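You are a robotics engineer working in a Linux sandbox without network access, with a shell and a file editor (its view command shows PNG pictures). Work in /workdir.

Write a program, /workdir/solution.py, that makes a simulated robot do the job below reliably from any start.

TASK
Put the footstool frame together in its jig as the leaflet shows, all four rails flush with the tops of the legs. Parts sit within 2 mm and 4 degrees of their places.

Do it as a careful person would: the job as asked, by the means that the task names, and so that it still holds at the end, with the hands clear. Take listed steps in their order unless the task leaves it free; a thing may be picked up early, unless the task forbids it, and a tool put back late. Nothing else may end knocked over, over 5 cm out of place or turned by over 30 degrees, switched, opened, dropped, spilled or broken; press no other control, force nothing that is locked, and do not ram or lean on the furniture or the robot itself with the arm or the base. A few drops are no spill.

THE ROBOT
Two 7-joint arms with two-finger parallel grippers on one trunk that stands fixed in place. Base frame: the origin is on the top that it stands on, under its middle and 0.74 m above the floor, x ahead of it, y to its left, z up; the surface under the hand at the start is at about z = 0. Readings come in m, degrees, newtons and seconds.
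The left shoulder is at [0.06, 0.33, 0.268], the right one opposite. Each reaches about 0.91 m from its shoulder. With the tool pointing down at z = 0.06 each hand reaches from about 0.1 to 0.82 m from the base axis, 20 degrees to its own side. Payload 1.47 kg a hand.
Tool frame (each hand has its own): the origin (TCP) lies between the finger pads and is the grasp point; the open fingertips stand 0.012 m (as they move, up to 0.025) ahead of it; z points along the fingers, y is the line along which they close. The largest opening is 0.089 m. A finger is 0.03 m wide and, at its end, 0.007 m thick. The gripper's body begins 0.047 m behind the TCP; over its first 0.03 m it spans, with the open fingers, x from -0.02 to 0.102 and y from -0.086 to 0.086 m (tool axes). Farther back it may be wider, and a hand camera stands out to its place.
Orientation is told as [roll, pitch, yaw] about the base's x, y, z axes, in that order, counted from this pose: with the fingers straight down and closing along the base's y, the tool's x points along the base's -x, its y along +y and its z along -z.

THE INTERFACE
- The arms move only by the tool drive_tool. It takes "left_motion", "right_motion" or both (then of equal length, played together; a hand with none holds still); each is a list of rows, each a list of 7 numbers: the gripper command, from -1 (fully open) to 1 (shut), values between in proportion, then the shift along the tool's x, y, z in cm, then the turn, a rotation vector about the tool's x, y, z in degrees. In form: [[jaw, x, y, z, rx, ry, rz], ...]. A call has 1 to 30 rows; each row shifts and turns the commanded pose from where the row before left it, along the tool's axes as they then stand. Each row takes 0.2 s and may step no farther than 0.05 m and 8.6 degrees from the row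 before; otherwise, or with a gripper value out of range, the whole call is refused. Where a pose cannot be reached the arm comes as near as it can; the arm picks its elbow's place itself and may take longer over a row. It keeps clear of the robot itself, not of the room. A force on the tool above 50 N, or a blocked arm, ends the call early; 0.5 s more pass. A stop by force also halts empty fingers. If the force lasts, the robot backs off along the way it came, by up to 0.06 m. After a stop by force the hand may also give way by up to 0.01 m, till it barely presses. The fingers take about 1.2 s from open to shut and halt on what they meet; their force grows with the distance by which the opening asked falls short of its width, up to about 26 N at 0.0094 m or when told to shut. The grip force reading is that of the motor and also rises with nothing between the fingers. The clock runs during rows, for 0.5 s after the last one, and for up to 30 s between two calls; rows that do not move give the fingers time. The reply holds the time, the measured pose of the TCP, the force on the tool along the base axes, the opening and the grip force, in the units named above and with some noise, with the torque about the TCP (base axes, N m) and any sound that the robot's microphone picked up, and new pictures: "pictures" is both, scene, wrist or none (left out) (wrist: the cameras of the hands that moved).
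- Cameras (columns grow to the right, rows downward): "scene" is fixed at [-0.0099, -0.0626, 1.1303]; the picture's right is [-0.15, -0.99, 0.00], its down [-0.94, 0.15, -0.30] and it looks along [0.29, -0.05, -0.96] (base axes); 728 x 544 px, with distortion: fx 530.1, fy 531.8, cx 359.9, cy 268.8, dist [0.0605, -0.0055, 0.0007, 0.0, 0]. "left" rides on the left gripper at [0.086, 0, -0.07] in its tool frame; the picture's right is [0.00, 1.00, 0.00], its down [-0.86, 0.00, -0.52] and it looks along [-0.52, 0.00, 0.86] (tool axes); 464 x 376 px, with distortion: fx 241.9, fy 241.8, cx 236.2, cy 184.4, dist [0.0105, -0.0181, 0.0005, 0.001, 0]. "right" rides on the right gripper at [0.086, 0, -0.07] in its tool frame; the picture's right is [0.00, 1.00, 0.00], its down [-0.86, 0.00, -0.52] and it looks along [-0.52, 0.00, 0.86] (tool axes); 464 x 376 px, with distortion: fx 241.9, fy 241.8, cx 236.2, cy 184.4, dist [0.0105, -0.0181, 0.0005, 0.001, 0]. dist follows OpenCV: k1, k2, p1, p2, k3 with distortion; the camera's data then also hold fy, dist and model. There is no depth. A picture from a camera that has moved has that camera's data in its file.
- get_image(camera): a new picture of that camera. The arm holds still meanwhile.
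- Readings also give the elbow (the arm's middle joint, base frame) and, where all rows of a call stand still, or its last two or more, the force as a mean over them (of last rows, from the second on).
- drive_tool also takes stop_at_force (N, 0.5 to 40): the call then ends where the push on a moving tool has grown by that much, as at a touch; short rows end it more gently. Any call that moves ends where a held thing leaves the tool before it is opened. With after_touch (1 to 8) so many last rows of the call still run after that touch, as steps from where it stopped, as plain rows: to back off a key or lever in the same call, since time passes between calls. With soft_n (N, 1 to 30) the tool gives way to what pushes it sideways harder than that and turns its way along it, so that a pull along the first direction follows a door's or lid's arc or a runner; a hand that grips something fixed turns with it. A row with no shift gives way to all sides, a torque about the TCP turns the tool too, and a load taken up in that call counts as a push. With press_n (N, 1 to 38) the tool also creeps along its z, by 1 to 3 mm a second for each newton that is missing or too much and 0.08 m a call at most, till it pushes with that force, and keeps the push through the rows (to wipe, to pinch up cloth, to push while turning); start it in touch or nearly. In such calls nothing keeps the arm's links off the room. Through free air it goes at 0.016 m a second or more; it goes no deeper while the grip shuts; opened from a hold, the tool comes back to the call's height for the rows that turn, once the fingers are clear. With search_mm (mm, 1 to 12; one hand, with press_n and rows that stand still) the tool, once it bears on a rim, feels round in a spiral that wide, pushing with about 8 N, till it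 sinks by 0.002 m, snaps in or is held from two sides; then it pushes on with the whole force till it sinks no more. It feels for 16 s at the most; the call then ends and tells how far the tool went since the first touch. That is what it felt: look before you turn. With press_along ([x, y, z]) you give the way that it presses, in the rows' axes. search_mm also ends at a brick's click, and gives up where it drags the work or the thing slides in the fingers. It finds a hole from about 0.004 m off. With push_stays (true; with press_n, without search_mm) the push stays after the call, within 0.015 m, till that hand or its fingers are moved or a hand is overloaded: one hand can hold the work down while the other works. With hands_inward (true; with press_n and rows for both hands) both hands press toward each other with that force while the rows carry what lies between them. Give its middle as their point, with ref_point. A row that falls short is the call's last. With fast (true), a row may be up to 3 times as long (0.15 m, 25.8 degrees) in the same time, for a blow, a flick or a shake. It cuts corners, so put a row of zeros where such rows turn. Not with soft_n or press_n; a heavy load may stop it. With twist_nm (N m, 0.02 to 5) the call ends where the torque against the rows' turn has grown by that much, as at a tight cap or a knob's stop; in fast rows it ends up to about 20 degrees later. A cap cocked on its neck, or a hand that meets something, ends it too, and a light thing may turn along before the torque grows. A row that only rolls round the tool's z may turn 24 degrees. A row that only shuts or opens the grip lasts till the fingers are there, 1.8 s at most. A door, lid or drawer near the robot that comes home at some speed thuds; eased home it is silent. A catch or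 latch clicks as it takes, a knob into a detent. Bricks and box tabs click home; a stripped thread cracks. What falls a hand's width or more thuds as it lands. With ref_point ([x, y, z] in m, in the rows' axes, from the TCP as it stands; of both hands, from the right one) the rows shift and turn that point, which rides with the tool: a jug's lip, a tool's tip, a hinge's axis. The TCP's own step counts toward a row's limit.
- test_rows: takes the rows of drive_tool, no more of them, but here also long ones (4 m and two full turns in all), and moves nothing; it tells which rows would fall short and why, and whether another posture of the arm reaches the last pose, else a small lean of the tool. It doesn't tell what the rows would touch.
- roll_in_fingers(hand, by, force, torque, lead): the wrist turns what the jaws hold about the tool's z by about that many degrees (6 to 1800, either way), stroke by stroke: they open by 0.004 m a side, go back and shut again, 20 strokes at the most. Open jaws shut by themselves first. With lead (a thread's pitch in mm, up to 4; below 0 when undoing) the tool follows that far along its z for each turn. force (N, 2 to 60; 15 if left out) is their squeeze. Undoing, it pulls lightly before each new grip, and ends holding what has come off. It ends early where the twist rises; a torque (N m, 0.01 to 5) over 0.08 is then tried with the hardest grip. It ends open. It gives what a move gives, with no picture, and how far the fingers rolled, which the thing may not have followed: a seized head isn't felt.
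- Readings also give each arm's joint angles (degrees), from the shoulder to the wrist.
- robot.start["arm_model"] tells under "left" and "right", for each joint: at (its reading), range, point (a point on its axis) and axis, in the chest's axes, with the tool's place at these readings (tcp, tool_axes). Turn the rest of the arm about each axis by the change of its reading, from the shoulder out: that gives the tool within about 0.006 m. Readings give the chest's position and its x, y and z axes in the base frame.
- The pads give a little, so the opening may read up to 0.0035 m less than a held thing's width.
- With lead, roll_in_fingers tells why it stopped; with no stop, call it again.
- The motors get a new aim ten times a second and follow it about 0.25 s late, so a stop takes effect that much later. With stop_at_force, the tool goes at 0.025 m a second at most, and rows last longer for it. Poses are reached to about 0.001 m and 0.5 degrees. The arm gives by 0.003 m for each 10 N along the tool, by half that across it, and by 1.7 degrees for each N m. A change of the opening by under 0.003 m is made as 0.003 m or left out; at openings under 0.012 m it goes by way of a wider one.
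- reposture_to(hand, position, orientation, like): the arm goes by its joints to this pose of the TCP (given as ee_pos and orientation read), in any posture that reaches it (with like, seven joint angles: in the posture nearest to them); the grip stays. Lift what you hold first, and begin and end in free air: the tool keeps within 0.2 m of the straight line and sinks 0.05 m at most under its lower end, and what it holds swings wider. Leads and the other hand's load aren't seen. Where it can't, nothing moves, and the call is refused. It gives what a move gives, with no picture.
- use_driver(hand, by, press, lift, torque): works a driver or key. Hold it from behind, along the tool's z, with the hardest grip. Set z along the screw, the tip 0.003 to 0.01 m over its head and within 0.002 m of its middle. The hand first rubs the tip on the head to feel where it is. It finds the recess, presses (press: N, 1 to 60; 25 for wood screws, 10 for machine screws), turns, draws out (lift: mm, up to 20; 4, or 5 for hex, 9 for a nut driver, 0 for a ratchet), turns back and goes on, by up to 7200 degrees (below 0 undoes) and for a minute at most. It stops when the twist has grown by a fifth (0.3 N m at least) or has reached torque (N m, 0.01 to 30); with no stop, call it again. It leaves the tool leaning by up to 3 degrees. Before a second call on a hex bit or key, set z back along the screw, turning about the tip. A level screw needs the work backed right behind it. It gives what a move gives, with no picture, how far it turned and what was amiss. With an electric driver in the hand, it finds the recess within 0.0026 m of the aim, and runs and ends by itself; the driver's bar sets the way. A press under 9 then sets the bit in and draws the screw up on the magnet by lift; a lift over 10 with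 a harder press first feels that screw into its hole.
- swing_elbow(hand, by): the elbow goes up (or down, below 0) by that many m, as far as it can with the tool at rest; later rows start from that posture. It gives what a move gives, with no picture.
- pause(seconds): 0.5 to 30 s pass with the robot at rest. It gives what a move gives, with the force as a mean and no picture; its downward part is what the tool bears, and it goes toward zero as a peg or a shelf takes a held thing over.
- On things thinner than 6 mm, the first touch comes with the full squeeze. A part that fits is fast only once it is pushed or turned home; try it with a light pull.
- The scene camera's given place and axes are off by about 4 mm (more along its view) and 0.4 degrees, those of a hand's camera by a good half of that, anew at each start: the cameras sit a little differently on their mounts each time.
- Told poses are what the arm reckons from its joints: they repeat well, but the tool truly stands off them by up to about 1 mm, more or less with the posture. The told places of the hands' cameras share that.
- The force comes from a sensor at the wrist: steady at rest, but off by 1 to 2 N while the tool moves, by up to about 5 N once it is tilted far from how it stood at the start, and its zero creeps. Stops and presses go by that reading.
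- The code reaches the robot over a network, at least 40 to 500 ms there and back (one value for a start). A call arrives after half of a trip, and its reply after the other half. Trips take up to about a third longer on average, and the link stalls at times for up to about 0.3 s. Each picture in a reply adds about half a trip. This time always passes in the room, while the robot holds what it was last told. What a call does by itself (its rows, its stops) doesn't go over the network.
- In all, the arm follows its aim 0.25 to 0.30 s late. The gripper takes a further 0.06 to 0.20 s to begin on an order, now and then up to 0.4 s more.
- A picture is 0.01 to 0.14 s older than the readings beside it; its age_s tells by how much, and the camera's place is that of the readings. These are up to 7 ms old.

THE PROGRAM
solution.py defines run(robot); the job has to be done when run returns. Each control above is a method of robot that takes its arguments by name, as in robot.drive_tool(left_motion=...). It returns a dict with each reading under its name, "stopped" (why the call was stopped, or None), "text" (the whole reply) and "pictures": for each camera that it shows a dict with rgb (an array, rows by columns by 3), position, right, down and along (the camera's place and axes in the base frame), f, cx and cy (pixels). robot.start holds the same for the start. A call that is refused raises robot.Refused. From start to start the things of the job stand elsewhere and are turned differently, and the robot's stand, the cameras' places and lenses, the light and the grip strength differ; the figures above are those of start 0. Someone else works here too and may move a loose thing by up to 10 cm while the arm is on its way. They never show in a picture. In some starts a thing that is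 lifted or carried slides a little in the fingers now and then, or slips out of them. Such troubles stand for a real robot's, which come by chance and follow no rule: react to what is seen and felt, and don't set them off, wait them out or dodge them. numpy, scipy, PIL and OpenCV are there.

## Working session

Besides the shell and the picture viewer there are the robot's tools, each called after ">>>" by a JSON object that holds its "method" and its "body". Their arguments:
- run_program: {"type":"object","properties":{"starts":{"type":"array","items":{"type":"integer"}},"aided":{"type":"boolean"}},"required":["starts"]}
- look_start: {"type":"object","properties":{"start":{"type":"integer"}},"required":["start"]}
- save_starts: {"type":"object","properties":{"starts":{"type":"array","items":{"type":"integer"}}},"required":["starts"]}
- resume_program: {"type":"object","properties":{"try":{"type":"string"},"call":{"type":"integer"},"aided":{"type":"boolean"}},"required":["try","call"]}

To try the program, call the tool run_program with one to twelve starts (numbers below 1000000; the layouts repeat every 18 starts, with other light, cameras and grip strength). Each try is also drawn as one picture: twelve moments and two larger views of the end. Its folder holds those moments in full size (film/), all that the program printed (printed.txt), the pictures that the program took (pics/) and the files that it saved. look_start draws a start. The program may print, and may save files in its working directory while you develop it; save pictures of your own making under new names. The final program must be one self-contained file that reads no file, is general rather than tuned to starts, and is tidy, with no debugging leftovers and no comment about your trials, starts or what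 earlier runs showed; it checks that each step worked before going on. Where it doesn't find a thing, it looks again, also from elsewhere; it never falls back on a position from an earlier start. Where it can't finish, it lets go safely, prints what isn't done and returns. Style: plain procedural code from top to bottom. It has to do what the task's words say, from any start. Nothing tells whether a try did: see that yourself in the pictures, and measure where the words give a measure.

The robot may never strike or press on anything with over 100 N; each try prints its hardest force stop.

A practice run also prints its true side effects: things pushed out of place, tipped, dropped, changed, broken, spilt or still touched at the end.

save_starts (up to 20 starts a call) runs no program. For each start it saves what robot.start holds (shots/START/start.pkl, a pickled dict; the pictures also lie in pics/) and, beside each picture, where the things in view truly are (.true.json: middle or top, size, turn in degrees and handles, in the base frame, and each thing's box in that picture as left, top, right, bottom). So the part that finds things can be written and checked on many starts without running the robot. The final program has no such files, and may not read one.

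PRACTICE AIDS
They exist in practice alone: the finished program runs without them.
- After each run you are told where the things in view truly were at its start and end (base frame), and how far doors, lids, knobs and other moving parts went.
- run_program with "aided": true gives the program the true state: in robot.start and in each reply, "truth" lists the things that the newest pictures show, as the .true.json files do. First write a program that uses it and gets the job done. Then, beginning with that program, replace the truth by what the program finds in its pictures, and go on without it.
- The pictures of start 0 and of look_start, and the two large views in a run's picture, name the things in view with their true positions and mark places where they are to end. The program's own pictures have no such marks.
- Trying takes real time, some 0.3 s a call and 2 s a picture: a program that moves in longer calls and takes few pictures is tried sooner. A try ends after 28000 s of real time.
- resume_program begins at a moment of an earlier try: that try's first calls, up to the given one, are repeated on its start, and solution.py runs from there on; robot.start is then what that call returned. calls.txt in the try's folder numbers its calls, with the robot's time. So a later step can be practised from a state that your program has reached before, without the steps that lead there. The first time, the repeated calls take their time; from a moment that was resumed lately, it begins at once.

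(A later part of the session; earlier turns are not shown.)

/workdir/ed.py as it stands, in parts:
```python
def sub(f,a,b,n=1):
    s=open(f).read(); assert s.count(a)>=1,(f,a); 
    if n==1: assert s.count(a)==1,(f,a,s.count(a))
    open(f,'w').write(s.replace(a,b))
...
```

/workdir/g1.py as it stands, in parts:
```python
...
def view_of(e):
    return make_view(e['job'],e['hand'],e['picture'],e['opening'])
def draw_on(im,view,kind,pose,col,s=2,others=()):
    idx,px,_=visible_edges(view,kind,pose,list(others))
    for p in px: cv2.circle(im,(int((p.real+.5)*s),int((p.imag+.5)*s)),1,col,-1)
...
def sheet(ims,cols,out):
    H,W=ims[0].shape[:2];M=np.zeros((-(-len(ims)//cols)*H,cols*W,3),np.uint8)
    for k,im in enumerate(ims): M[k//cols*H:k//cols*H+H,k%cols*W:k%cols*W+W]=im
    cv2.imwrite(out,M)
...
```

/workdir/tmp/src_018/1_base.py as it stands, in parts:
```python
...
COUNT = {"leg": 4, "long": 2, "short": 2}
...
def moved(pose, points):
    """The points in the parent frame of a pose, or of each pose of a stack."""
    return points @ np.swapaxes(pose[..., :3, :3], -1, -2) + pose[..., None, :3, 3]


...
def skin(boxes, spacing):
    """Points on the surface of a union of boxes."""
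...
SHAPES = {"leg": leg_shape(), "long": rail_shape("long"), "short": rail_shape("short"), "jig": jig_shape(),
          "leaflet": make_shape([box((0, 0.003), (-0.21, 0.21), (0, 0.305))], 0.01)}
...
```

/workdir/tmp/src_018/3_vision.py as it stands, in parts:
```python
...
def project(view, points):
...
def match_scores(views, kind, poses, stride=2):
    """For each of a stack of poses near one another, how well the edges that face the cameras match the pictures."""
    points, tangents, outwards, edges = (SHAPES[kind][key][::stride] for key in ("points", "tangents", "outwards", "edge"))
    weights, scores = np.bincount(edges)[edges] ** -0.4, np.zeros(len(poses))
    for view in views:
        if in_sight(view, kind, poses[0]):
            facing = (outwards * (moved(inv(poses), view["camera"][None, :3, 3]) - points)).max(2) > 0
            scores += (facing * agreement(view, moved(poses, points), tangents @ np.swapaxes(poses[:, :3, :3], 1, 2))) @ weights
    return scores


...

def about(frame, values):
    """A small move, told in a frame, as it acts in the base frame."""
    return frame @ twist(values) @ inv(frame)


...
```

```bash
cd /workdir; cat src/5_task.py
```

```text
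# ---------------------------------------------------------------- looking

OPEN = 0.0888
SURVEY = [(-40, 0.30, 0.42, 0, 15), (0, 0.36, 0.42, 0, 15), (35, 0.36, 0.42, 0, 15), (72, 0.30, 0.42, 0, 15),
          (50, 0.34, 0.40, 110, 5), (-20, 0.36, 0.40, -80, 5)]
SECOND_SURVEY = [(-70, 0.30, 0.36, 0, 10), (-30, 0.42, 0.36, 0, 20), (15, 0.46, 0.38, 0, 20), (50, 0.46, 0.36, 0, 10),
                 (60, 0.32, 0.34, 60, 0), (10, 0.26, 0.34, -60, 0)]


def look(job, hand, tag=''):
    job["reading"] = job["robot"].pause(seconds=0.5)
    reply = job["robot"].get_image(camera=hand)
    view = make_view(job, hand, reply["pictures"][hand], opening_of(job, hand))
    view["reading"] = tool_of(job, hand)
    keep(tag, view, job, reply)  # dev
    return view


def commanded(view, tool):
    """The pose to ask for so that the tool comes to a pose found in this view."""
    return view["reading"] @ inv(view["tool"]) @ tool


def park(job, hand):
    """Take an empty hand out of the way, and bring its arm back to the usual posture."""
    goal = pose_by_base(job, hand, *PARK)
    if not close(job["aim"][hand], goal, 0.01, 3) and not travel(job, hand, goal):
        return False
    if np.abs(np.degrees(joints_of(job, hand)) - job["parked"][hand + "_joint angles"]).max() > 12:
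        note('reposture', hand, np.degrees(joints_of(job, hand)))  # dev
        reposture(job, hand, goal)
    return True


def tour(job, stations):
    """Views from both hands at the given stations."""
    views = []
    for hand in HANDS:
        park(job, other_hand(hand))
        set_jaw(job, hand, OPEN)
        for station in stations:
            if follow_route(job, hand, pose_by_base(job, hand, *station)):
                views.append(look(job, hand, 'tour'))
        park(job, hand)
    return views


def remeasure(job, views, part, fewest=40):
    """Fit a seated part anew, given enough edge points in sight; returns the share of them found."""
    kind, pose, others = part["kind"], part["pose"], bodies_of(job, part)
    if kind == "long":
        pose = best_shift(views, [(kind, pose)], others, np.outer(steps(0.003, 0.00025), pose[:3, 0])) @ pose
    spreads = (0.0007, 0.0007, 0.0003 * len(views) ** 0.5, 0.15, 0.15, 1 if kind == "leg" else 0.4)
    pose, share, count = refine(views, kind, pose, spreads, others, (2, 1.5))
    note('remeasure', kind, show(inv(job["jig"]) @ pose), round(share, 2), count)  # dev
    if share > 0.45 and count > fewest:
        part["pose"] = pose
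    return share * (count > fewest)


def astray(job, part):
    """How far a rail in the frame is out lengthwise, as a shift."""
    seat = fitted_seat(job, part["kind"], min(seats(job, part["kind"]), key=lambda seat: apart(seat, part["pose"])[0]))
    return seat[:3, 0] * (inv(seat) @ part["pose"])[0, 3]


def is_home(job, part):
    """Whether a part sits in a seat and flush, with nothing missing beneath it. Until a short rail holds it, a long
    rail has to be true enough lengthwise to take one."""
    kind = part["kind"]
    if any(open_seats(job, other) for other in kinds_before(kind)):
        return False
    level = np.mean([leg["pose"][2, 3] for leg in parts_in(job, "seated", "leg")]) + LEG_HEIGHT / 2
    proud = outline(part)[:, 2].max() - (job["jig"][2, 3] + FRAME_TOP if kind == "leg" else level)
    note('home?', kind, round(min(apart(seat, part["pose"])[0] for seat in seats(job, kind)) * 1000, 1), round(proud * 1000, 1), np.round(astray(job, part) * 1000, 2))  # dev
    if kind == "long" and not parts_in(job, "seated", "short") and np.linalg.norm(astray(job, part)) > 0.0009:
        return False
    return proud < 0.002 and any(apart(seat, part["pose"])[0] < 0.003 for seat in seats(job, kind))


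def take_stock(job, views):
    """Work out from the views what sits in the jig and where the other parts are."""
    job["parts"] = parts_in(job, "seated")
    job["parts"] = [part for part in job["parts"] if remeasure(job, views, part) > 0.6]
    for kind in COUNT:
        for seat in open_seats(job, kind):
            part = {"kind": kind, "pose": seat, "state": "seated"}
            if remeasure(job, views, part) > 0.65:
                job["parts"].append(part)
    find_parts(job, views)
    for part in parts_in(job, "loose"):
        if any(apart(seat, part["pose"])[0] < 0.003 for seat in open_seats(job, part["kind"])) and part["pose"][2, 2] > 0.99:
            part["state"] = "seated"
    for kind in COUNT:
        for part in parts_in(job, "seated", kind):
            part["state"] = "seated" if is_home(job, part) else "loose"


def survey(job):
    """Find everything afresh, looking from more places if something is missing."""
    views = []
    for stations in (SURVEY, SECOND_SURVEY):
        views += tour(job, stations)
        if job["jig"] is None:
            find_jig(job, views)
        if job["jig"] is None:
            continue
        if job["leaflet"] is None:
            job["leaflet"] = find_leaflet(views)
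        take_stock(job, views)
        if len(job["parts"]) == sum(COUNT.values()):
            return


def recheck(job, view, part):
    """Fit a loose part anew in a close view; it counts as lost if it is no longer there."""
    pose, share, count = refine([view], part["kind"], part["pose"], (0.003, 0.003, 0.0005, 0.15, 0.15, 2),
                                bodies_of(job, part), (5, 3, 2, 1.5))
    note('recheck', part["kind"], show(inv(part["pose"]) @ pose), round(share, 2), count)  # dev
    if count > 30 and share > 0.45:
        part["pose"] = pose
        return True
    if count > 60 and share < 0.25:
        part["state"] = "lost"
    return False


# ---------------------------------------------------------------- taking and letting go

def holds(job, hand):
    return abs(opening_of(job, hand) + 0.001 - job["load"][hand]["width"]) < 0.004


def measure_grip(view, part, spreads, reaches, start):
    """A held part's pose in the tool frame, and the share of its edges found there."""
    pose, share, count = refine([view], part["kind"], view["tool"] @ start, spreads, reaches=reaches, frame=view["tool"])
    return inv(view["tool"]) @ pose, share * (count > 15)


def follow_grip(view, part):
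    """Keep track of a held part that may have slid or turned in the fingers; returns whether it was seen."""
    kind, before = part["kind"], part["grip"]
    slides = np.array([shift(x, 0, z) @ turn(Y, pitch) @ before for x in steps(0.024, 0.002)
                       for z in np.arange(-0.004, 0.046 if kind == "leg" else 0.03, 0.002) for pitch in {*steps(8, 2), *steps(24, 4)}])
    blurred = dict(view, edges=cv2.GaussianBlur(view["edges"], (0, 0), 2.5))
    starts, fits = [before], []
    for slide in slides[np.argsort(-match_scores([blurred], kind, view["tool"] @ slides, 1))[:300]]:
        if len(starts) < 12 and not any(close(inv(slide), inv(start), 0.003, 3) for start in starts):
            starts.append(slide)
    for start in starts:
        grip, share = measure_grip(view, part, (0.003, 0.0003, 0.003, 0.1, 2, 0.15), (5, 3, 2, 1.5), start)
        change = np.dot(apart(inv(grip), inv(before)), (2, 0.004))
        fits.append((share + 0.025 * evidence(view, kind, view["tool"] @ grip) - change + 0.04 * (start is before), share, grip))
    _, share, grip = max(fits, key=lambda fit: fit[0])
    note('grip', show(grip @ inv(before)), round(share, 2), 'local', show(fits[0][2] @ inv(before)), round(fits[0][1], 2))  # dev
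    if close(inv(grip), inv(before), 0.0012, 0.8):
        grip, share = measure_grip(view, part, (0.0005, 0.0003, 0.0002, 0.1, 0.15, 0.15), (2, 1.5), before)
    if share > 0.45:
        part["grip"], part["pose"] = grip, view["tool"] @ grip
    return share > 0.45


def back_away(job, hand):
    drive(job, hand, [job["aim"][hand] @ shift(z=-0.01)], step=0.005)
    drive(job, hand, [job["aim"][hand] @ shift(z=0.01 - BACK_OFF)], step=0.02)


def let_go(job, hand, opening):
    """Open the fingers and draw them off the part."""
    part, job["load"][hand] = job["load"][hand], None
    set_jaw(job, hand, part["width"] + 0.006)
    if opening > part["width"] + 0.009:
        set_jaw(job, hand, opening)
    back_away(job, hand)


def close_on(job, hand, part, grasp, loose):
    """Grip a part that lies between the fingers and see how it sits; returns whether it is held. A part that lay
    loose on something uneven, or hung in the air, may have turned to suit the fingers."""
    set_jaw(job, hand, 0)
    part["grip"], part["width"] = inv(grasp), gripped_width(part["kind"], grasp)
    job["load"][hand] = part
    view = look(job, hand, 'gripped')
    start = inv(view["tool"]) @ part["pose"]
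    start[1, 3] = part["grip"][1, 3]
    spreads = (0.002, 0.001, 0.001, 0.3, 0.7, 0.5) if loose else (0.002, 0.001, 0.0005, 0.2, 0.2, 0.5)
    part["grip"], share = measure_grip(view, part, spreads, (5, 3, 2, 1.5), start)
    note('gripped', opening_of(job, hand), job["reading"][hand + "_grip_force"], show(part["grip"]), round(share, 2), force_of(job, hand))  # dev
    return holds(job, hand)


def take(job, move):
    """Pick up a part; returns whether it is in the hand."""
    hand, part, grasp = move["hand"], move["part"], move["grasp"]
    set_jaw(job, hand, move["opening"])
    if not travel(job, hand, part["pose"] @ grasp @ shift(z=-BACK_OFF)) or not in_reach(job, hand, [part["pose"] @ grasp]):
        return False
    view = look(job, hand, 'above')
    near = [other for other in parts_in(job, "loose") if other is not part and apart(other["pose"], part["pose"])[0] < 0.2]
    for other in near:
        recheck(job, view, other)
    if not recheck(job, view, part) or any(other["state"] == "lost" for other in near):
        part["state"] = "lost"
        return False
    goal, underside = commanded(view, part["pose"] @ grasp), outline(part)[:, 2]
    drive(job, hand, [goal @ shift(z=-BACK_OFF)])
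    if drive(job, hand, [goal], step=0.005, stop_at_force=6) and recheck(job, look(job, hand, 'around'), part):
        if close_on(job, hand, part, grasp, np.abs(part["pose"][2, :3]).max() < 0.9997 or underside.min() > 0.003):
            part["state"] = "held"
            return lift(job, hand, 0.015 + min(0.03, underside.min()))
        job["load"][hand] = None
        set_jaw(job, hand, move["opening"])
    part["state"] = "lost"
    back_away(job, hand)
    return False


def lift(job, hand, by):
    """Raise the held part. One that is a little tilted has its low end raised first, so that it does not bind."""
    part = job["load"][hand]
    pose = job["aim"][hand] @ part["grip"]
    if 1.5 < apart(pose, squared(pose))[1] < 15:
        sunk = moved(pose - squared(pose), SHAPES[part["kind"]]["points"])[:, 2].max()
        drive(job, hand, [raised(squared(pose), sunk) @ inv(part["grip"])], step=0.002, degrees=1, stop_at_force=8)
    return drive(job, hand, [raised(job["aim"][hand], by)], step=0.005) and holds(job, hand)


def bring(job, hand, pose, height):
    """Carry the held part to a height over a pose, and set that right if it slid on the way. Returns the view from
    there, or None if the part is gone or can no longer be brought to the pose."""
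    part = job["load"][hand]
    for _ in range(4):
        grasp = inv(part["grip"])
        if np.isinf(effort(with_hands_parked(job), hand, [pose @ grasp], part["width"] + 0.012, [part], height)[0]) \
                or not travel(job, hand, raised(pose, height) @ grasp) or not holds(job, hand):
            return None
        view = look(job, hand, 'brought')
        if not follow_grip(view, part):
            return None
        if close(grasp, inv(part["grip"]), 0.005, 3):
            return view
    return None


def lower(job, hand, level, step, force):
    """Go straight down to a height of the TCP, or until the push has grown by a force; returns what is left to go."""
    aim = job["aim"][hand]
    if aim[2, 3] > level:
        drive(job, hand, [raised(aim, level - aim[2, 3])], step=step, stop_at_force=force)
    note('lower', round((aim[2, 3] - level) * 1000, 1), '->', round((tool_of(job, hand)[2, 3] - level) * 1000, 1), force_of(job, hand), job["reading"][hand + "_wrist_torque"])  # dev
    return tool_of(job, hand)[2, 3] - level


def lower_to_rest(job, hand, level, force):
    """Go down until the load rests on something; returns how far above the expected height that is."""
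    if lower(job, hand, level + 0.003, 0.002, force) > 0.002:
        return lower(job, hand, level - 0.003, 0.0007, 3) - 0.003
    return lower(job, hand, level - 0.004, 0.0007, 4) - 0.004


def stand_down(job, hand, spot, opening):
    """Put the held part on a spot of the table; returns whether it rests there."""
    part = job["load"][hand]
    view = bring(job, hand, spot, CLEARANCE)
    if view is None:
        return False
    goal = commanded(view, spot @ inv(part["grip"]))
    if not drive(job, hand, [raised(goal, 0.015)], step=0.005, degrees=2, stop_at_force=6) or not holds(job, hand):
        return False
    lower_to_rest(job, hand, goal[2, 3], 5)
    part["pose"], part["state"] = spot, "loose"
    let_go(job, hand, opening)
    return recheck(job, look(job, hand, 'stood'), part)


def pass_over(job, giver, pose, grasp):
    """Pass the held part, brought to a pose in the air, to the other hand; returns whether that one has it now."""
    part, taker = job["load"][giver], other_hand(giver)
    if bring(job, giver, pose, 0.0) is None:
        return False
    offered = dict(part, state="loose")
    job["parts"].append(offered)
    set_jaw(job, taker, gripped_width(part["kind"], grasp) + 0.025)
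    ready = travel(job, taker, part["pose"] @ grasp @ shift(z=-BACK_OFF))
    job["parts"].pop()
    if not ready:
        return False
    for back in (0.04, 0.0, 0.0):
        view = look(job, taker, 'meet')
        pose, share, count = refine([view], part["kind"], part["pose"], (0.002, 0.002, 0.002, 1, 1, 1), reaches=(6, 4, 2, 1.5))
        note('meet', show(inv(part["pose"]) @ pose), share, count)  # dev
        part["pose"] = pose
        if share < 0.4 or not holds(job, giver) \
                or not drive(job, taker, [commanded(view, pose @ grasp @ shift(z=-back))], step=0.005, stop_at_force=5):
            back_away(job, taker)
            return False
    if not close_on(job, taker, part, grasp, True):
        let_go(job, taker, OPEN)
        part.update(offered, state="held")
        return False
    job["load"][giver] = offered
    let_go(job, giver, offered["width"] + 0.02)
    return park(job, giver) and holds(job, taker)


def empty_hand(job, hand):
    """Put what a hand still holds on a free spot of the table, or else gently down where it is."""
    part = job["load"][hand]
    if holds(job, hand):
        drive(job, hand, [raised(job["aim"][hand], 0.04)], step=0.005, stop_at_force=10)
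        park(job, other_hand(hand))
        follow_grip(look(job, hand, 'empty'), part)
        for spot in itertools.islice(any_spots(with_hands_parked(job), hand, part, inv(part["grip"])), 8):
            if not holds(job, hand):
                break
            stand_down(job, hand, spot, part["width"] + 0.02)
            if job["load"][hand] is None:
                return
    if holds(job, hand):
        lower(job, hand, 0.0, 0.005, 4)
        let_go(job, hand, part["width"] + 0.01)
    else:
        note('DROPPED', hand, part["kind"], show(tool_of(job, hand)))  # dev
        job["load"][hand] = None
        drive(job, hand, [raised(job["aim"][hand], 0.06)], step=0.02)
    part["state"] = "lost"


# ---------------------------------------------------------------- seating

RIM = {"leg": JIG_TOP - POCKET_FLOOR, "long": RAIL_HEIGHT, "short": RAIL_HEIGHT}
NOTCH_RIM, NOTCH_LEAD = RAIL_HEIGHT / 2, 0.006


def fitted_seat(job, kind, seat, notches=0.25):
    """A seat moved to suit the parts that are in the jig; a short rail goes by the legs' slots and, with the given
    weight, by the long rails' notches."""
    if kind == "leg":
        return seat
    slots = [moved(part["pose"], [[0, 0, LEG_HEIGHT / 2 - RAIL_HEIGHT / 2]])[0] for part in parts_in(job, "seated", "leg")]
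    crossings = [notch for part in parts_in(job, "seated", "long")
                 for notch in moved(part["pose"], np.outer([-1, 1], NOTCH_AT["long"] * X))]
    joints = []
    for end in moved(seat, np.outer([-1, 1], NOTCH_AT[kind] * X)):
        nearest = [min(points, key=lambda point: np.linalg.norm(point - end)) for points in (slots, crossings) if points]
        joints.append(nearest[0] if kind == "long" else np.average(nearest, axis=0, weights=(1 - notches, notches)))
    way = joints[1] - joints[0]
    return shift(*np.mean(joints, axis=0)[:2], seat[2, 3]) @ turn(Z, np.degrees(np.arctan2(way[1], way[0])))


def sight_frame(job, view, part):
    """Place a view against the jig and measure in it the seated parts close below; returns whether that worked."""
    if not locate(job, view, part):
        return False
    for other in parts_in(job, "seated"):
        if other is not part and apart(other["pose"], view["camera"])[0] < 0.24:
            remeasure(job, [view], other)
    return True


def line_up(job, hand, seat, near, far, aside=0j):
    """Bring the held part over its seat, with its joint on the camera's side and its other joint at these heights;
    returns whether it is there. The seat is only measured while the part is clear of it, as the legs lean at a touch."""
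    part = job["load"][hand]
    kind, tilt = part["kind"], np.degrees((far - near) / (2 * NOTCH_AT["short"])) * np.sign(part["grip"][0, 0])
    for _ in range(4):
        view = look(job, hand, 'seat')
        if not holds(job, hand) or not follow_grip(view, part):
            return False
        if near > RIM[kind]:
            if not sight_frame(job, view, part):
                return False
            part["correction"] = commanded(view, np.eye(4))
        target = fitted_seat(job, kind, seat, 0.25 if near > RIM[kind] else 0.75)
        goal = part["correction"] @ target @ shift(aside.real, aside.imag, (near + far) / 2) @ turn(Y, tilt) @ inv(part["grip"])
        note('line up', show(inv(part["correction"] @ target) @ view["reading"] @ part["grip"]), 'target', show(inv(job["jig"]) @ target))  # dev
        if close(goal, view["reading"], 0.008 if near > RIM[kind] else 0.03, 3):
            drive(job, hand, [raised(goal, 0.003), goal], step=0.0015, degrees=0.5, stop_at_force=5)
            note('   there', show(inv(goal @ part["grip"]) @ tool_of(job, hand) @ part["grip"]))  # dev
            return holds(job, hand)
        drive(job, hand, [raised(goal, 0.004)], step=0.004, degrees=2, stop_at_force=5)
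    return False


def bearing(job, hand):
    """The upward force on the tool, and the torque that would turn a part between the pads."""
    return np.array([force_of(job, hand)[2], job["reading"][hand + "_wrist_torque"] @ tool_of(job, hand)[:3, 1]])


def pass_rim(job, hand, seat, near, far, free):
    """Ease the held part down past the heights of a rim, looking again and aiming a little differently each time
    that it is held up; returns whether it got past."""
    for attempt in range(18):
        aside = 0.00035 * np.sqrt(attempt) * np.exp(2.4j * attempt)
        if not line_up(job, hand, seat, near + 0.0028, far + 0.0028, aside):
            return False
        hover = tool_of(job, hand)[2, 3]
        left = lower(job, hand, hover - 0.0062, 0.0008, 5 + 0.2 * attempt)
        note('TAP', job["load"][hand]["kind"], near, attempt, round(left * 1000, 1), np.round(bearing(job, hand) - free, 2))  # dev
        if not job["reading"]["stopped"] and (np.abs(bearing(job, hand) - free) < (2.2, 0.2)).all():
            return holds(job, hand)
        drive(job, hand, [raised(job["aim"][hand], hover - job["aim"][hand][2, 3])], step=0.003)
    return False


def seen_seated(job, hand, part):
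    """Look at a part that was just put in; returns whether it could be measured there."""
    view = look(job, hand, 'seated')
    return sight_frame(job, view, part) and remeasure(job, [view], part, 15) > 0.55


def seat_load(job, hand):
    """Put the held part into a seat and let go; returns whether it is in. A short rail's notches are led into the
    long rails' one after the other, and a long rail is slid until its notches stand true in the legs."""
    part = job["load"][hand]
    kind = part["kind"]
    seat, cost = best_seat(with_hands_parked(job), hand, part, inv(part["grip"]))
    if np.isinf(cost) or bring(job, hand, seat, RIM[kind] + CLEARANCE) is None:
        return False
    free, rims = bearing(job, hand), [(RIM[kind], RIM[kind])]
    if kind == "short":
        rims += [(NOTCH_RIM, NOTCH_RIM + NOTCH_LEAD), (NOTCH_RIM - NOTCH_LEAD, NOTCH_RIM)]
    if not all(pass_rim(job, hand, seat, near, far, free) for near, far in rims) or not line_up(job, hand, seat, 0.005, 0.005):
        return False
    home = part["correction"] @ seat @ inv(part["grip"])
    if lower_to_rest(job, hand, home[2, 3], 7) > 0.006 or not holds(job, hand):
        return False
    part["pose"], part["state"] = fitted_seat(job, kind, seat, 0.75), "seated"
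    for _ in range(5 if kind == "long" else 0):
        if not seen_seated(job, hand, part) or np.linalg.norm(astray(job, part)) < 0.00025:
            break
        note('true up', np.round(astray(job, part) * 1000, 2))  # dev
        nudge(job, hand, shift(*-0.7 * astray(job, part)))
    let_go(job, hand, part["width"] + 0.02)
    set_jaw(job, hand, OPEN)
    return seen_seated(job, hand, part) and is_home(job, part)


# ---------------------------------------------------------------- the job

def carry_out(job, move):
    hand = move["hand"]
    note('MOVE', hand, move["part"]["kind"], show(move["part"]["pose"]), show(move["grasp"]), round(move["cost"], 1), move["opening"], list(move)[5:])  # dev
    if not park(job, other_hand(hand)) or not take(job, move):
        return False
    if "spot" in move:
        return stand_down(job, hand, move["spot"], move["opening"])
    if "meeting" in move:
        if not pass_over(job, hand, *move["meeting"]):
            return False
        hand = other_hand(hand)
    return seat_load(job, hand)


def assemble(job):
    """Seat the parts in the leaflet's order. After a setback, after taking a part off the jig, and at the end,
    everything is looked at afresh."""
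    surveyed = True
    for _ in range(60):
        if _time.time() - _T0 > _CAP: return note('CAP')  # dev
        kind = next((kind for kind in COUNT if open_seats(job, kind)), None)
        move = next(possible_moves(job, kind), None) if kind else None
        if move is None and surveyed:
            return
        if move is not None:
            part, surveyed = move["part"], False
            before = dict(part)
            if not carry_out(job, move):
                note('FAILED')  # dev
                job["failed"][move["hand"]].append(before["pose"] @ move["grasp"])
                if part["pose"] is before["pose"] and part["state"] != "lost" and not job["reading"]["stopped"]:
                    continue
            elif not on_jig(job, before):
                continue
            for hand in HANDS:
                if job["load"][hand] is not None:
                    empty_hand(job, hand)
        survey(job)
        surveyed = True


def run(robot):
    job = {"robot": robot, "reading": robot.start, "arms": {hand: arm_model(robot.start, hand) for hand in HANDS},
           "jig": None, "leaflet": None, "parts": [], "load": dict.fromkeys(HANDS), "jaw": dict.fromkeys(HANDS, -1.0),
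           "camera_error": dict.fromkeys(HANDS, np.eye(4)), "failed": {hand: [] for hand in HANDS}}
    job["aim"] = {hand: tool_of(job, hand) for hand in HANDS}
    job["parked"] = {hand + "_joint angles": np.degrees(postures(job["arms"][hand], [pose_by_base(job, hand, *PARK)])[0][0])
                     for hand in HANDS}
    _JOB['job'] = job  # dev
    try:  # dev
        work(job)
    finally:  # dev
        dump()  # dev


def work(job):
    for hand in HANDS:
        drive(job, hand, [raised(job["aim"][hand], PARK[2] - job["aim"][hand][2, 3])])
    for hand in HANDS:
        reposture(job, hand, pose_by_base(job, hand, *PARK))
    survey(job)
    if job["jig"] is None:
        print("Not done: the jig was not found.")
        return
    assemble(job)
    for hand in HANDS:
        park(job, hand)
    missing = [f"{len(open_seats(job, kind))} {NAMES[kind]}" for kind in COUNT if open_seats(job, kind)]
    print("Not done, still to be seated: " + ", ".join(missing) if missing else "The frame is together in its jig.")
```

```bash
cd /workdir; cat ed.py n.sh gd.py gd2.py gd3.py g1.py g3.py tr.py mkres.py lib.py build.sh; ls runs | tail -40
```

```text
def sub(f,a,b,n=1):
    s=open(f).read(); assert s.count(a)>=1,(f,a); 
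    if n==1: assert s.count(a)==1,(f,a,s.count(a))
    open(f,'w').write(s.replace(a,b))
def between(f,a,b,new):
    s=open(f).read(); i=s.index(a); j=s.index(b,i) if b else len(s)
    open(f,'w').write(s[:i]+new+s[j:])
B,A,V,P,T=['src/%s.py'%n for n in('1_base','2_arm','3_vision','4_plan','5_task')]
#!/bin/bash
# n.sh run a b [exclude]
awk -F'[][]' -v a=$2 -v b=$3 '$2>=a && $2<=b' runs/$1/notes.txt | grep -v -E "${4:-remeasure leg|hub|elbow|not arrived|locate|lower }" | sed -e 's/ local.*//' | cut -c1-${W:-135}
# dataset of held looks with truth
from g1 import *
def held(r):
    out=[];L=log(r)
    for k,e in enumerate(L):
        ld=e['job']['load'][e['hand']]
        if ld is None or e['tag'] not in('gripped','brought','seat','empty') or not e.get('truth'): continue
        T=e['truth'];T=T['things'] if isinstance(T,dict) else T
        tool=tool_of({'reading':e['reading']},e['hand'])
        c=[x for x in T if NAME.get(x['name'])==ld['kind']]
        if not c: continue
        x=min(c,key=lambda x:np.linalg.norm(np.array(x['centre'])-(tool@ld['grip'])[:3,3]))
        nxt=L[k+1]['job']['load'][e['hand']] if k+1<len(L) else None
        out.append(dict(run=r,t=e['reading']['t'],e=e,tool=tool,part=ld,true=x,after=None if nxt is None else nxt['grip']))
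    return out
def error(d,grip):
    p=d['tool']@grip;x=d['true'];kind=d['part']['kind']
    off=d['tool'][:3,:3].T@(p[:3,3]-x['centre'])*1000
    zs=moved(p,skin(SHAPES[kind]['bounds'][None],1))[:,2]
    span=((zs.max()-zs.min())-np.diff(x['foot_top_z'])[0])*1000
    return off,span
if __name__=='__main__':
  import glob
  for r in sorted(glob.glob('runs/019*')):
    if not os.path.exists(r+'/log.pkl'): continue
    D=[d for d in held(r) if d['after'] is not None]
    for kind in COUNT:
        E=np.array([[*error(d,d['after'])[0],error(d,d['after'])[1]] for d in D if d['part']['kind']==kind])
        if len(E): print(r[9:],kind,len(E),'med',np.median(E,0).round(1),'p90',np.percentile(np.abs(E),90,axis=0).round(1),'max',np.abs(E).max(0).round(1))
from gd import *
import glob
for r in sys.argv[1:]:
    line=''
    for d in held('runs/019_start'+r):
        if d['part']['kind']=='leg' or d['after'] is None: continue
        off,span=error(d,d['after'])
        tc=d['tool'][:3,:3].T@(np.array(d['true']['centre'])-d['tool'][:3,3])*1000
        if d['e']['tag']=='gripped': print(line); line='%s %s %.0f:'%(r,d['part']['kind'],d['t'])
        line+=' [%.0f|%.1f %.0f]'%(tc[2],off[2],span)
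    print(line)
from gd import *
for r in sys.argv[1:]:
    line=''
    for d in held('runs/019_start'+r):
        if d['part']['kind']=='leg' or d['after'] is None: continue
        v=view_of(d['e'])
        tc=d['tool'][:3,:3].T@(np.array(d['true']['centre'])-d['tool'][:3,3])*1000
        if d['e']['tag']=='gripped': print(line); line='%s %s %.0f:'%(r,d['part']['kind'],d['t']); g0=d['after'];n=0
        n+=1
        if n==3 or n>6: continue
        g,s=measure_grip(v,d['part'],(0.003,0.0003,0.003,0.1,2,0.15),(5,3,2,1.5),g0)
        c=g@inv(g0);end=g0@[np.sign(g0[0,0])*RAIL_LENGTH[d['part']['kind']]/2,0,0.018,1]
        de=(c@end-end)*1000
        line+=' [%.0f|%.1f %.1f %.1f°]'%(tc[2],de[0],de[2],Rotation.from_matrix(c[:3,:3]).as_rotvec(degrees=True)[1])
    print(line)
exec(open("lib.py").read())
import sys
def view_of(e):
    return make_view(e['job'],e['hand'],e['picture'],e['opening'])
def draw_on(im,view,kind,pose,col,s=2,others=()):
    idx,px,_=visible_edges(view,kind,pose,list(others))
    for p in px: cv2.circle(im,(int((p.real+.5)*s),int((p.imag+.5)*s)),1,col,-1)
def big(e,s=2): return cv2.resize(e['picture']['rgb'][...,::-1].copy(),None,fx=s,fy=s,interpolation=cv2.INTER_CUBIC)
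def sheet(ims,cols,out):
    H,W=ims[0].shape[:2];M=np.zeros((-(-len(ims)//cols)*H,cols*W,3),np.uint8)
    for k,im in enumerate(ims): M[k//cols*H:k//cols*H+H,k%cols*W:k%cols*W+W]=im
    cv2.imwrite(out,M)
if __name__=='__main__':
    ims=[]
    for a in sys.argv[1:]:
        r,ts=a.split(':');L=log('runs/'+r)
        for t in map(float,ts.split(',')):
            e=min(L,key=lambda e:abs(e['reading']['t']-t));v=view_of(e);im=big(e,1.5)
            ld=e['job']['load'][e['hand']]
            if ld is not None: draw_on(im,v,ld['kind'],v['tool']@ld['grip'],(0,255,0),1.5)
            cv2.putText(im,'%s %.0f %s'%(r,e['reading']['t'],e['tag']),(5,20),0,0.6,(0,255,255),2);ims.append(im)
    sheet(ims,min(2,len(ims)),'tmp/a.png')
from g1 import *
ims=[]
for a in sys.argv[1:]:
    r,ts=a.split(':');L=log('runs/'+r)
    for t in map(float,ts.split(',')):
        e=min(L,key=lambda e:abs(e['reading']['t']-t));v=view_of(e);im=big(e,2);job=e['job']
        bs=[('jig',job['jig'])]+[(p['kind'],p['pose']) for p in job['parts'] if p['state']=='seated']
        ld=job['load'][e['hand']]
        if ld is not None: bs.append((ld['kind'],v['tool']@ld['grip']))
        if os.environ.get('D'):
          for k,p in bs: draw_on(im,v,k,p,{'jig':(255,0,0),'leg':(0,0,255)}.get(k,(0,255,0)),2,[b for b in bs if b[1] is not p])
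        cv2.putText(im,'%s %.0f %s'%(r,e['reading']['t'],e['tag']),(5,20),0,0.6,(0,255,255),2);ims.append(im)
sheet(ims,min(2,len(ims)),'tmp/a.png')
from data import *
import sys
r,a,b=sys.argv[1],float(sys.argv[2]),float(sys.argv[3]);last={}
for e in log('runs/'+r):
    t=e['reading']['t']
    if a<=t<=b:
        T=e['truth'];T=T['things'] if isinstance(T,dict) else T
        new=[]
        for x in T:
            if x['name'] not in NAME: continue
            s='%s %s %s t%s %s'%(NAME[x['name']],np.round(np.array(x['centre'])*1000).astype(int).tolist(),x['yaw'],x['tilt'],x.get('foot_top_z'))
            if s not in last: new.append(s)
            last[s]=1
        print(round(t),e['tag'],e['hand'],'; '.join(new))
# usage: mkres.py run t bodyfile : builds a solution.py that starts from the logged job state nearest to t
import sys,pickle,base64,subprocess,zlib
r,t,body=sys.argv[1],float(sys.argv[2]),sys.argv[3]
L=pickle.load(open(f'runs/{r}/log.pkl','rb'));e=min(L,key=lambda e:abs(e['reading']['t']-t))
job=e['job'];job.setdefault('failed',{'left':[],'right':[]})
subprocess.run('./build.sh')
s=open('solution.py').read()
s+='''

def run(robot):
    import base64,zlib
    job=_pickle.loads(zlib.decompress(base64.b64decode(%r)))
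    job.update(robot=robot,reading=robot.pause(seconds=0.5));_JOB['job']=job
    try: body(job)
    finally: dump()
'''%base64.b64encode(zlib.compress(pickle.dumps(job)))+open(body).read()
open('solution.py','w').write(s)
calls=[l.split() for l in open(f'runs/{r}/calls.txt')]
print(e['tag'],e['reading']['t'],[c for c in calls if c[3]=='get_image' and 0<=float(c[1])-e['reading']['t']+0.06<1.5][:1])
import os
os.environ['OMP_NUM_THREADS']=os.environ['OPENBLAS_NUM_THREADS']='1'
for f in ('0_dev','1_base','2_arm','3_vision','4_plan','5_task'):
    if os.path.exists(f'/workdir/src/{f}.py'): exec(compile(open(f'/workdir/src/{f}.py').read(),f,'exec'))
from data import *
#!/bin/bash
cd /workdir; cat src/0_dev.py src/1_base.py src/2_arm.py src/3_vision.py src/4_plan.py src/5_task.py > solution.py; python -c "import ast;ast.parse(open('solution.py').read())"
011_start0
011_start9
012_start0
012_start1
012_start2
012_start9
013_start0
014_start0
014_start1
014_start17
014_start2
014_start3
014_start5
015_start0
016_start0
017_start0
018_start1
018_start10
018_start11
018_start12
018_start13
018_start14
018_start17
018_start4
018_start5
018_start6
018_start7
018_start8
019_start14
019_start17
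019_start198
019_start199
019_start200
019_start201
019_start207
019_start213
019_start214
019_start219
019_start5
019_start6
```

```bash
cd /workdir; ./n.sh 019_start201 700 800 | head -70; python g1.py 019_start201:778,786 018_start6:1479,1490
```

```text
[700] remeasure long (76.0 0.0 143.9 | 0.05 0.05 89.90) 0.76 82
[700] remeasure short (0.8 105.1 144.0 | 0.03 0.00 -0.03) 0.93 74
[700] home? short 0.8 0.2 [ 0.21 -0.    0.  ]
[700] MOVE right short (500.6 -507.3 18.4 | -0.02 0.00 55.78) (28.0 -0.0 12.9 | 180.00 0.00 -0.00) 9.4 0.032 []
[711] recheck short (-0.5 -0.8 0.0 | 0.00 0.01 -0.12) 0.93 102
[718] recheck short (-0.8 0.3 -0.0 | 0.02 -0.01 -0.06) 0.92 88
[721] gripped 0.0121 22.0 (-29.7 0.5 13.5 | -179.92 0.11 0.08) 0.85 [-0.1 -0.4 -0.8]
[731] grip (-0.1 0.0 1.8 | -0.00 0.76 -0.02) 0.81
[734] grip (-0.1 0.0 -0.3 | -0.00 0.22 -0.03) 0.79
[734] remeasure long (75.9 -0.2 143.9 | 0.10 0.04 89.98) 0.94 86
[734] line up (-0.6 -1.0 63.7 | -0.34 -0.71 0.59) target (-0.0 -105.1 144.0 | 0.02 -0.02 -0.23)
[738] grip (0.0 0.0 0.7 | 0.00 -0.33 -0.02) 0.85
[738] remeasure long (75.8 -0.0 143.8 | 0.15 0.03 90.06) 0.86 76
[738] line up (-0.0 0.3 41.8 | 0.03 -0.32 0.09) target (-0.1 -105.1 144.0 | 0.02 -0.02 -0.26)
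[742]    there (-0.2 0.1 0.0 | 0.03 -0.42 0.09)
[744] TAP short 0.036 0 -0.7 [0.   0.01]
[746] grip (0.2 -0.0 0.0 | 0.00 -0.81 -0.03) 0.86
[746] line up (-0.4 -0.4 32.2 | 0.03 0.50 0.07) target (0.1 -104.9 144.0 | 0.02 -0.02 -0.21)
[749]    there (-0.5 0.5 -0.2 | 0.13 -0.10 0.07)
[752] TAP short 0.018 0 0.1 [1.4  0.05]
[753] grip (-0.0 0.0 0.4 | -0.00 0.15 -0.01) 0.86
[753] line up (-0.2 -0.2 17.4 | 0.13 2.10 0.09) target (0.1 -104.9 144.0 | 0.02 -0.02 -0.21)
[756]    there (-0.2 -0.0 -0.8 | -0.26 0.11 -0.41)
[759] TAP short 0.011999999999999999 0 -0.1 [ 2.9  -0.24]
[762] grip (0.3 -0.1 -0.3 | 0.00 -0.31 -0.03) 0.86
[762] line up (0.1 0.4 16.4 | -0.27 2.40 -0.37) target (0.1 -104.9 144.0 | 0.02 -0.02 -0.21)
[765]    there (0.3 0.0 -0.0 | 0.12 -0.39 0.13)
[768] TAP short 0.011999999999999999 1 -0.5 [ 2.2  -0.21]
[770] grip (0.2 0.0 -0.1 | -0.00 -0.52 -0.01) 0.87
[770] line up (-1.3 -0.5 16.8 | 0.03 2.21 0.24) target (0.1 -104.9 144.0 | 0.02 -0.02 -0.21)
[774]    there (0.1 0.3 -0.5 | 0.02 -0.08 0.24)
[776] TAP short 0.011999999999999999 2 0.1 [-0.1  -0.03]
[778] grip (12.1 -0.1 0.6 | -0.00 2.44 -0.04) 0.87
[778] line up (12.7 -0.3 9.0 | 0.02 -0.23 0.28) target (0.1 -104.9 144.0 | 0.02 -0.02 -0.21)
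[782]    there (5.6 -0.2 4.7 | 0.12 -0.23 0.18)
[785] FAILED
[789] grip (-4.0 -0.0 4.4 | 0.00 -2.09 0.03) 0.82
[799] grip (2.1 -0.0 0.0 | 0.00 -23.98 -0.00) 0.16
```

View /workdir/tmp/a.png

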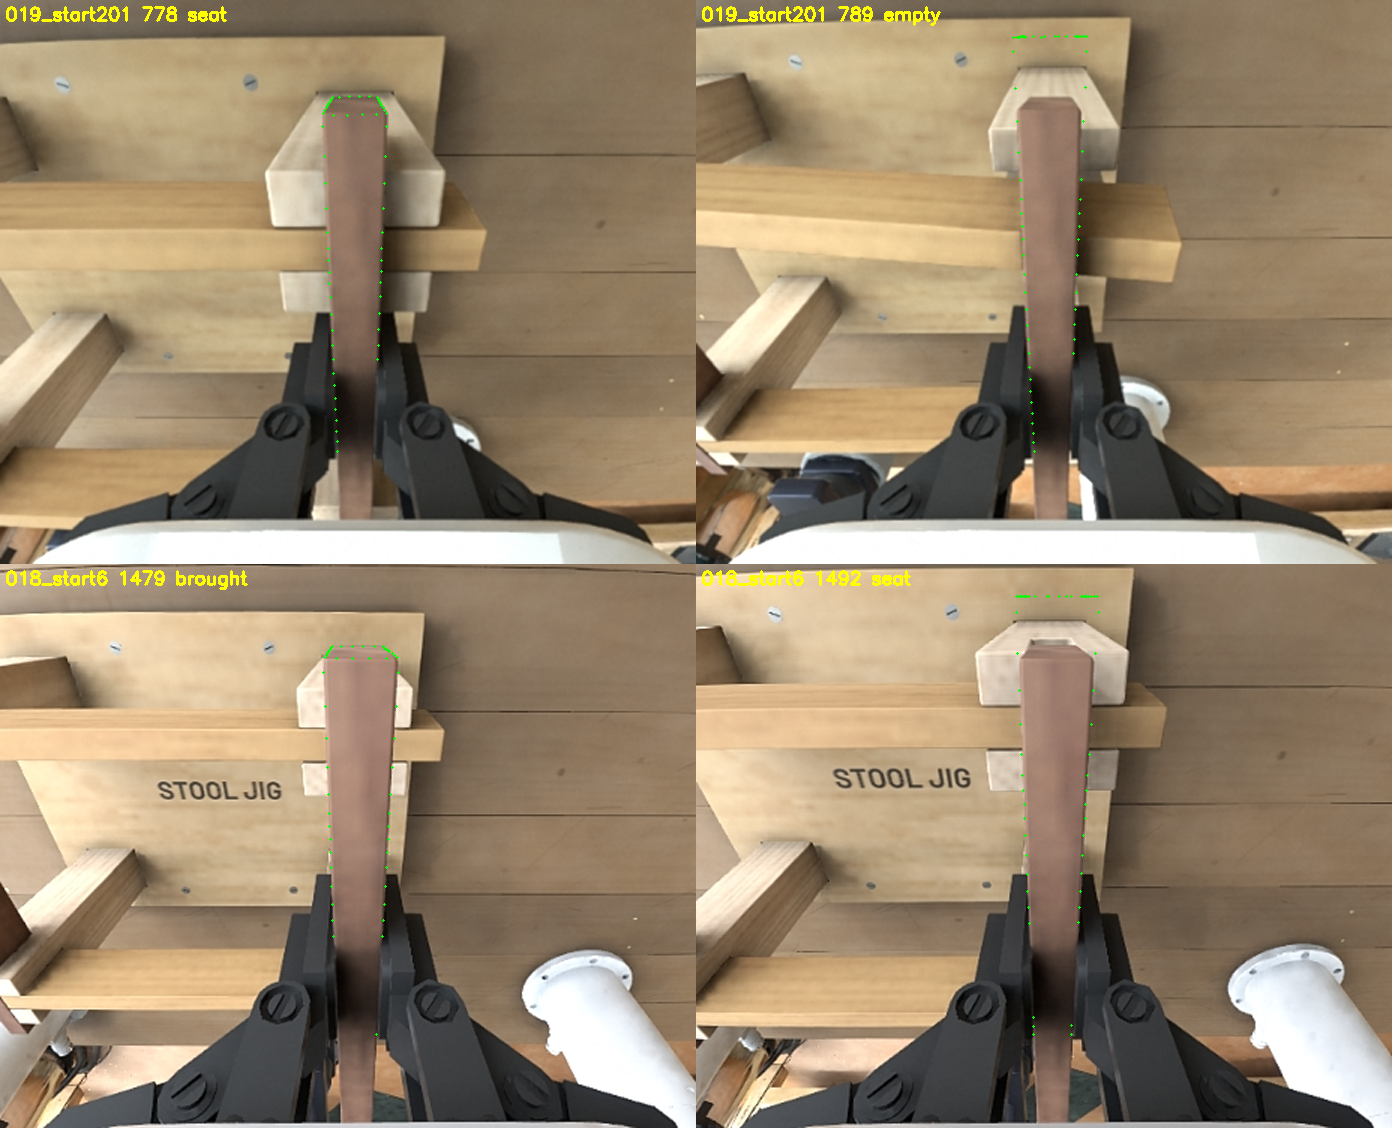

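```bash
cd /workdir; grep -n -E "remeasure long|line up.*target \(.*\| .* -?(0\.[7-9]|1\.)[0-9]+\)$|MOVE" runs/019_start213/notes.txt | cut -c1-150 | tail -60; cat data.py; python - <<'E'
exec(open('lib.py').read())
for k in COUNT: print(k,len(SHAPES[k]['points']))
E
```

```text
17:[83] remeasure long (75.6 -0.7 143.9 | -0.02 0.01 89.88) 0.23 1287
18:[83] remeasure long (-74.7 0.1 143.7 | -0.00 0.01 90.11) 0.15 1334
29:[83] MOVE left leg (176.5 163.3 75.4 | 0.03 -0.00 39.25) (0.0 0.0 53.1 | -180.00 15.00 -90.00) 4.0 0.06 []
54:[166] MOVE left leg (424.8 383.6 75.5 | 0.01 0.01 -3.57) (0.0 0.0 50.0 | 180.00 0.00 -0.00) 4.3 0.06 []
79:[224] MOVE left leg (356.9 360.7 75.0 | 0.08 -0.02 60.33) (0.0 0.0 50.0 | 180.00 0.00 -90.00) 3.4 0.06 []
109:[283] MOVE left leg (151.0 548.1 75.5 | 0.04 -0.02 78.55) (0.0 0.0 53.1 | 180.00 15.00 -0.00) 8.2 0.06 []
140:[339] MOVE left long (356.9 -50.0 18.2 | -0.02 0.02 12.41) (-40.0 0.0 12.9 | 180.00 0.00 180.00) 6.4 0.032 []
168:[391] remeasure long (-75.2 1.9 144.0 | -0.02 -0.01 89.91) 0.92 38
173:[394] remeasure long (-75.1 0.6 144.0 | -0.02 -0.00 89.88) 0.88 36
176:[402] remeasure long (-75.2 0.6 144.0 | -0.03 -0.00 89.89) 0.92 104
178:[402] MOVE right long (382.6 -120.4 18.1 | 0.08 0.03 177.17) (-40.0 0.0 12.9 | 180.00 0.00 180.00) 8.6 0.032 []
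194:[446] remeasure long (-75.6 3.6 144.0 | 0.00 -0.04 90.07) 0.93 62
207:[463] remeasure long (-76.0 3.6 144.1 | 0.01 -0.02 90.01) 1.0 14
210:[463] remeasure long (75.1 -0.1 144.0 | 0.03 0.02 -90.13) 0.85 37
213:[471] remeasure long (74.9 0.0 144.0 | 0.03 -0.02 -90.19) 0.95 104
215:[471] MOVE left short (470.9 -196.5 17.9 | 0.10 -0.02 -174.20) (-28.0 0.0 12.9 | 180.00 0.00 180.00) 6.7 0.032 []
226:[512] remeasure long (74.9 -0.1 144.0 | 0.03 -0.03 -90.19) 0.95 77
231:[516] remeasure long (74.9 0.0 143.9 | 0.01 -0.04 -90.20) 0.95 67
261:[556] remeasure long (74.9 0.0 143.9 | -0.02 -0.05 -90.19) 0.94 84
265:[556] MOVE left short (195.5 -223.6 18.8 | 0.01 -0.02 161.45) (-28.0 0.0 15.9 | 180.00 15.00 180.00) 11.1 0.032 []
273:[585] remeasure long (74.8 0.4 143.9 | -0.07 -0.03 -89.97) 0.98 72
278:[589] remeasure long (74.6 0.0 143.8 | -0.13 -0.01 -90.04) 0.99 63
286:[596] remeasure long (74.6 -0.1 143.8 | -0.17 -0.00 -90.05) 0.93 61
407:[838] remeasure long (75.3 -0.4 144.8 | -0.10 0.05 -90.15) 0.94 906
409:[838] remeasure long (-74.5 -0.6 145.2 | 0.01 -0.07 89.99) 0.93 865
423:[838] MOVE right short (330.3 -148.1 18.6 | -0.01 0.00 0.03) (28.0 -0.0 12.9 | 180.00 0.00 -0.00) 8.9 0.032 []
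432:[877] remeasure long (75.2 -0.3 144.8 | -0.13 0.06 -90.10) 0.89 89
437:[881] remeasure long (75.2 -0.3 144.8 | -0.15 0.07 -90.14) 0.97 76
460:[913] remeasure long (75.2 0.1 144.7 | -0.17 0.07 -89.99) 0.86 92
475:[995] remeasure long (75.5 0.1 144.6 | -0.12 0.07 -89.98) 0.93 807
477:[995] remeasure long (-74.4 -0.7 145.1 | 0.01 -0.09 90.02) 0.93 771
import pickle,glob,json,numpy as np
np.set_printoptions(precision=3,suppress=True,linewidth=170)
RUNS=sorted(glob.glob('runs/00[678]_start*'),key=lambda r:int(r.split('start')[1])%18)
NAME={'slotted leg':'leg','long oak rail':'long','short walnut rail':'short','footstool leaflet':'leaflet'}
def truth(k):
    T=[]
    for f in glob.glob(f'shots/{k%18}/pics/*.true.json'):
        for t in json.load(open(f))['things']:
            if t['name'] in NAME and not any(np.allclose(t['centre'],u[1],atol=.003) for u in T): T.append((NAME[t['name']],np.array(t['centre']),t['yaw']))
    if k%18==15 and sum(t[0]=='short' for t in T)<2: T.append(('short',np.array([0.196,-0.224,0.018]),-19.))
    return T
def log(r): return pickle.load(open(r+'/log.pkl','rb'))
def num(r): return int(r.split('start')[1])
leg 360
long 340
short 292
```

```bash
cd /workdir; python - <<'E'
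from ed import *
sub(V,'''    """For each of a stack of poses near one another, how well the edges that face the cameras match the pictures."""
''','''    """For each of a stack of poses near one another, how well the edges that face the cameras match the pictures."""
    if len(poses) > 200:
        return np.concatenate([match_scores(views, kind, some, stride) for some in np.array_split(poses, len(poses) // 100)])
''')
sub(V,'''def about(frame, values):''','''def foreign(view, kind, pose):
    """The share of the pixels within a part's outline that differ in hue from the rest."""
    covered = np.zeros_like(view["free"])
    for bounds in SHAPES[kind]["boxes"]:
        corners = project(view, moved(pose, skin(bounds[None], 1)))
        cv2.fillConvexPoly(covered, cv2.convexHull(corners.clip(-2000, 2000).astype(np.int32)), 1)
    hues = view["tones"][cv2.erode(covered * view["free"], np.ones((5, 5))) > 0][:, 1:]
    return np.clip(np.linalg.norm(hues - np.median(hues, axis=0), axis=1) / 0.1 - 1, 0, 1).mean() if len(hues) else 1.0


def about(frame, values):''')
E
cat > g5.py <<'E'
from g1 import *
ims=[]
for a in sys.argv[1:]:
    r,ts=a.split(':');L=log('runs/'+r)
    for t in map(float,ts.split(',')):
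        e=min(L,key=lambda e:abs(e['reading']['t']-t));v=view_of(e)
        ld=e['job']['load'][e['hand']];pose=v['tool']@ld['grip'];kind=ld['kind']
        covered = np.zeros_like(v["free"])
        for bounds in SHAPES[kind]["boxes"]:
            corners = project(v, moved(pose, skin(bounds[None], 1)))
            cv2.fillConvexPoly(covered, cv2.convexHull(corners.clip(-2000, 2000).astype(np.int32)), 1)
        m=cv2.erode(covered*v['free'],np.ones((5,5)))>0
        med=np.median(v['tones'][m][:,1:],0)
        d=np.linalg.norm(v['tones'][...,1:]-med,axis=2)
        im=np.dstack([np.clip(d/0.3,0,1)*255]*3).astype(np.uint8)
        draw_on(im,v,kind,pose,(0,255,0),1)
        E=np.dstack([np.clip(np.linalg.norm(v['edges'],axis=2),0,1)*255]*3).astype(np.uint8)
        ims+=[e['picture']['rgb'][...,::-1],im,E];print(r,t,e['tag'],med,foreign(v,kind,pose))
sheet(ims,3,'tmp/a.png')
E
python g5.py 018_start6:1492 019_start213:446,205 018_start5:603
```

```text
018_start6 1492.0 seat [0.432 0.158] 0.1730595
019_start213 446.0 seat [0.386 0.351] 0.00023903142
019_start213 205.0 seat [0.333 0.201] 0.088611335
018_start5 603.0 brought [0.242 0.248] 0.102644
```

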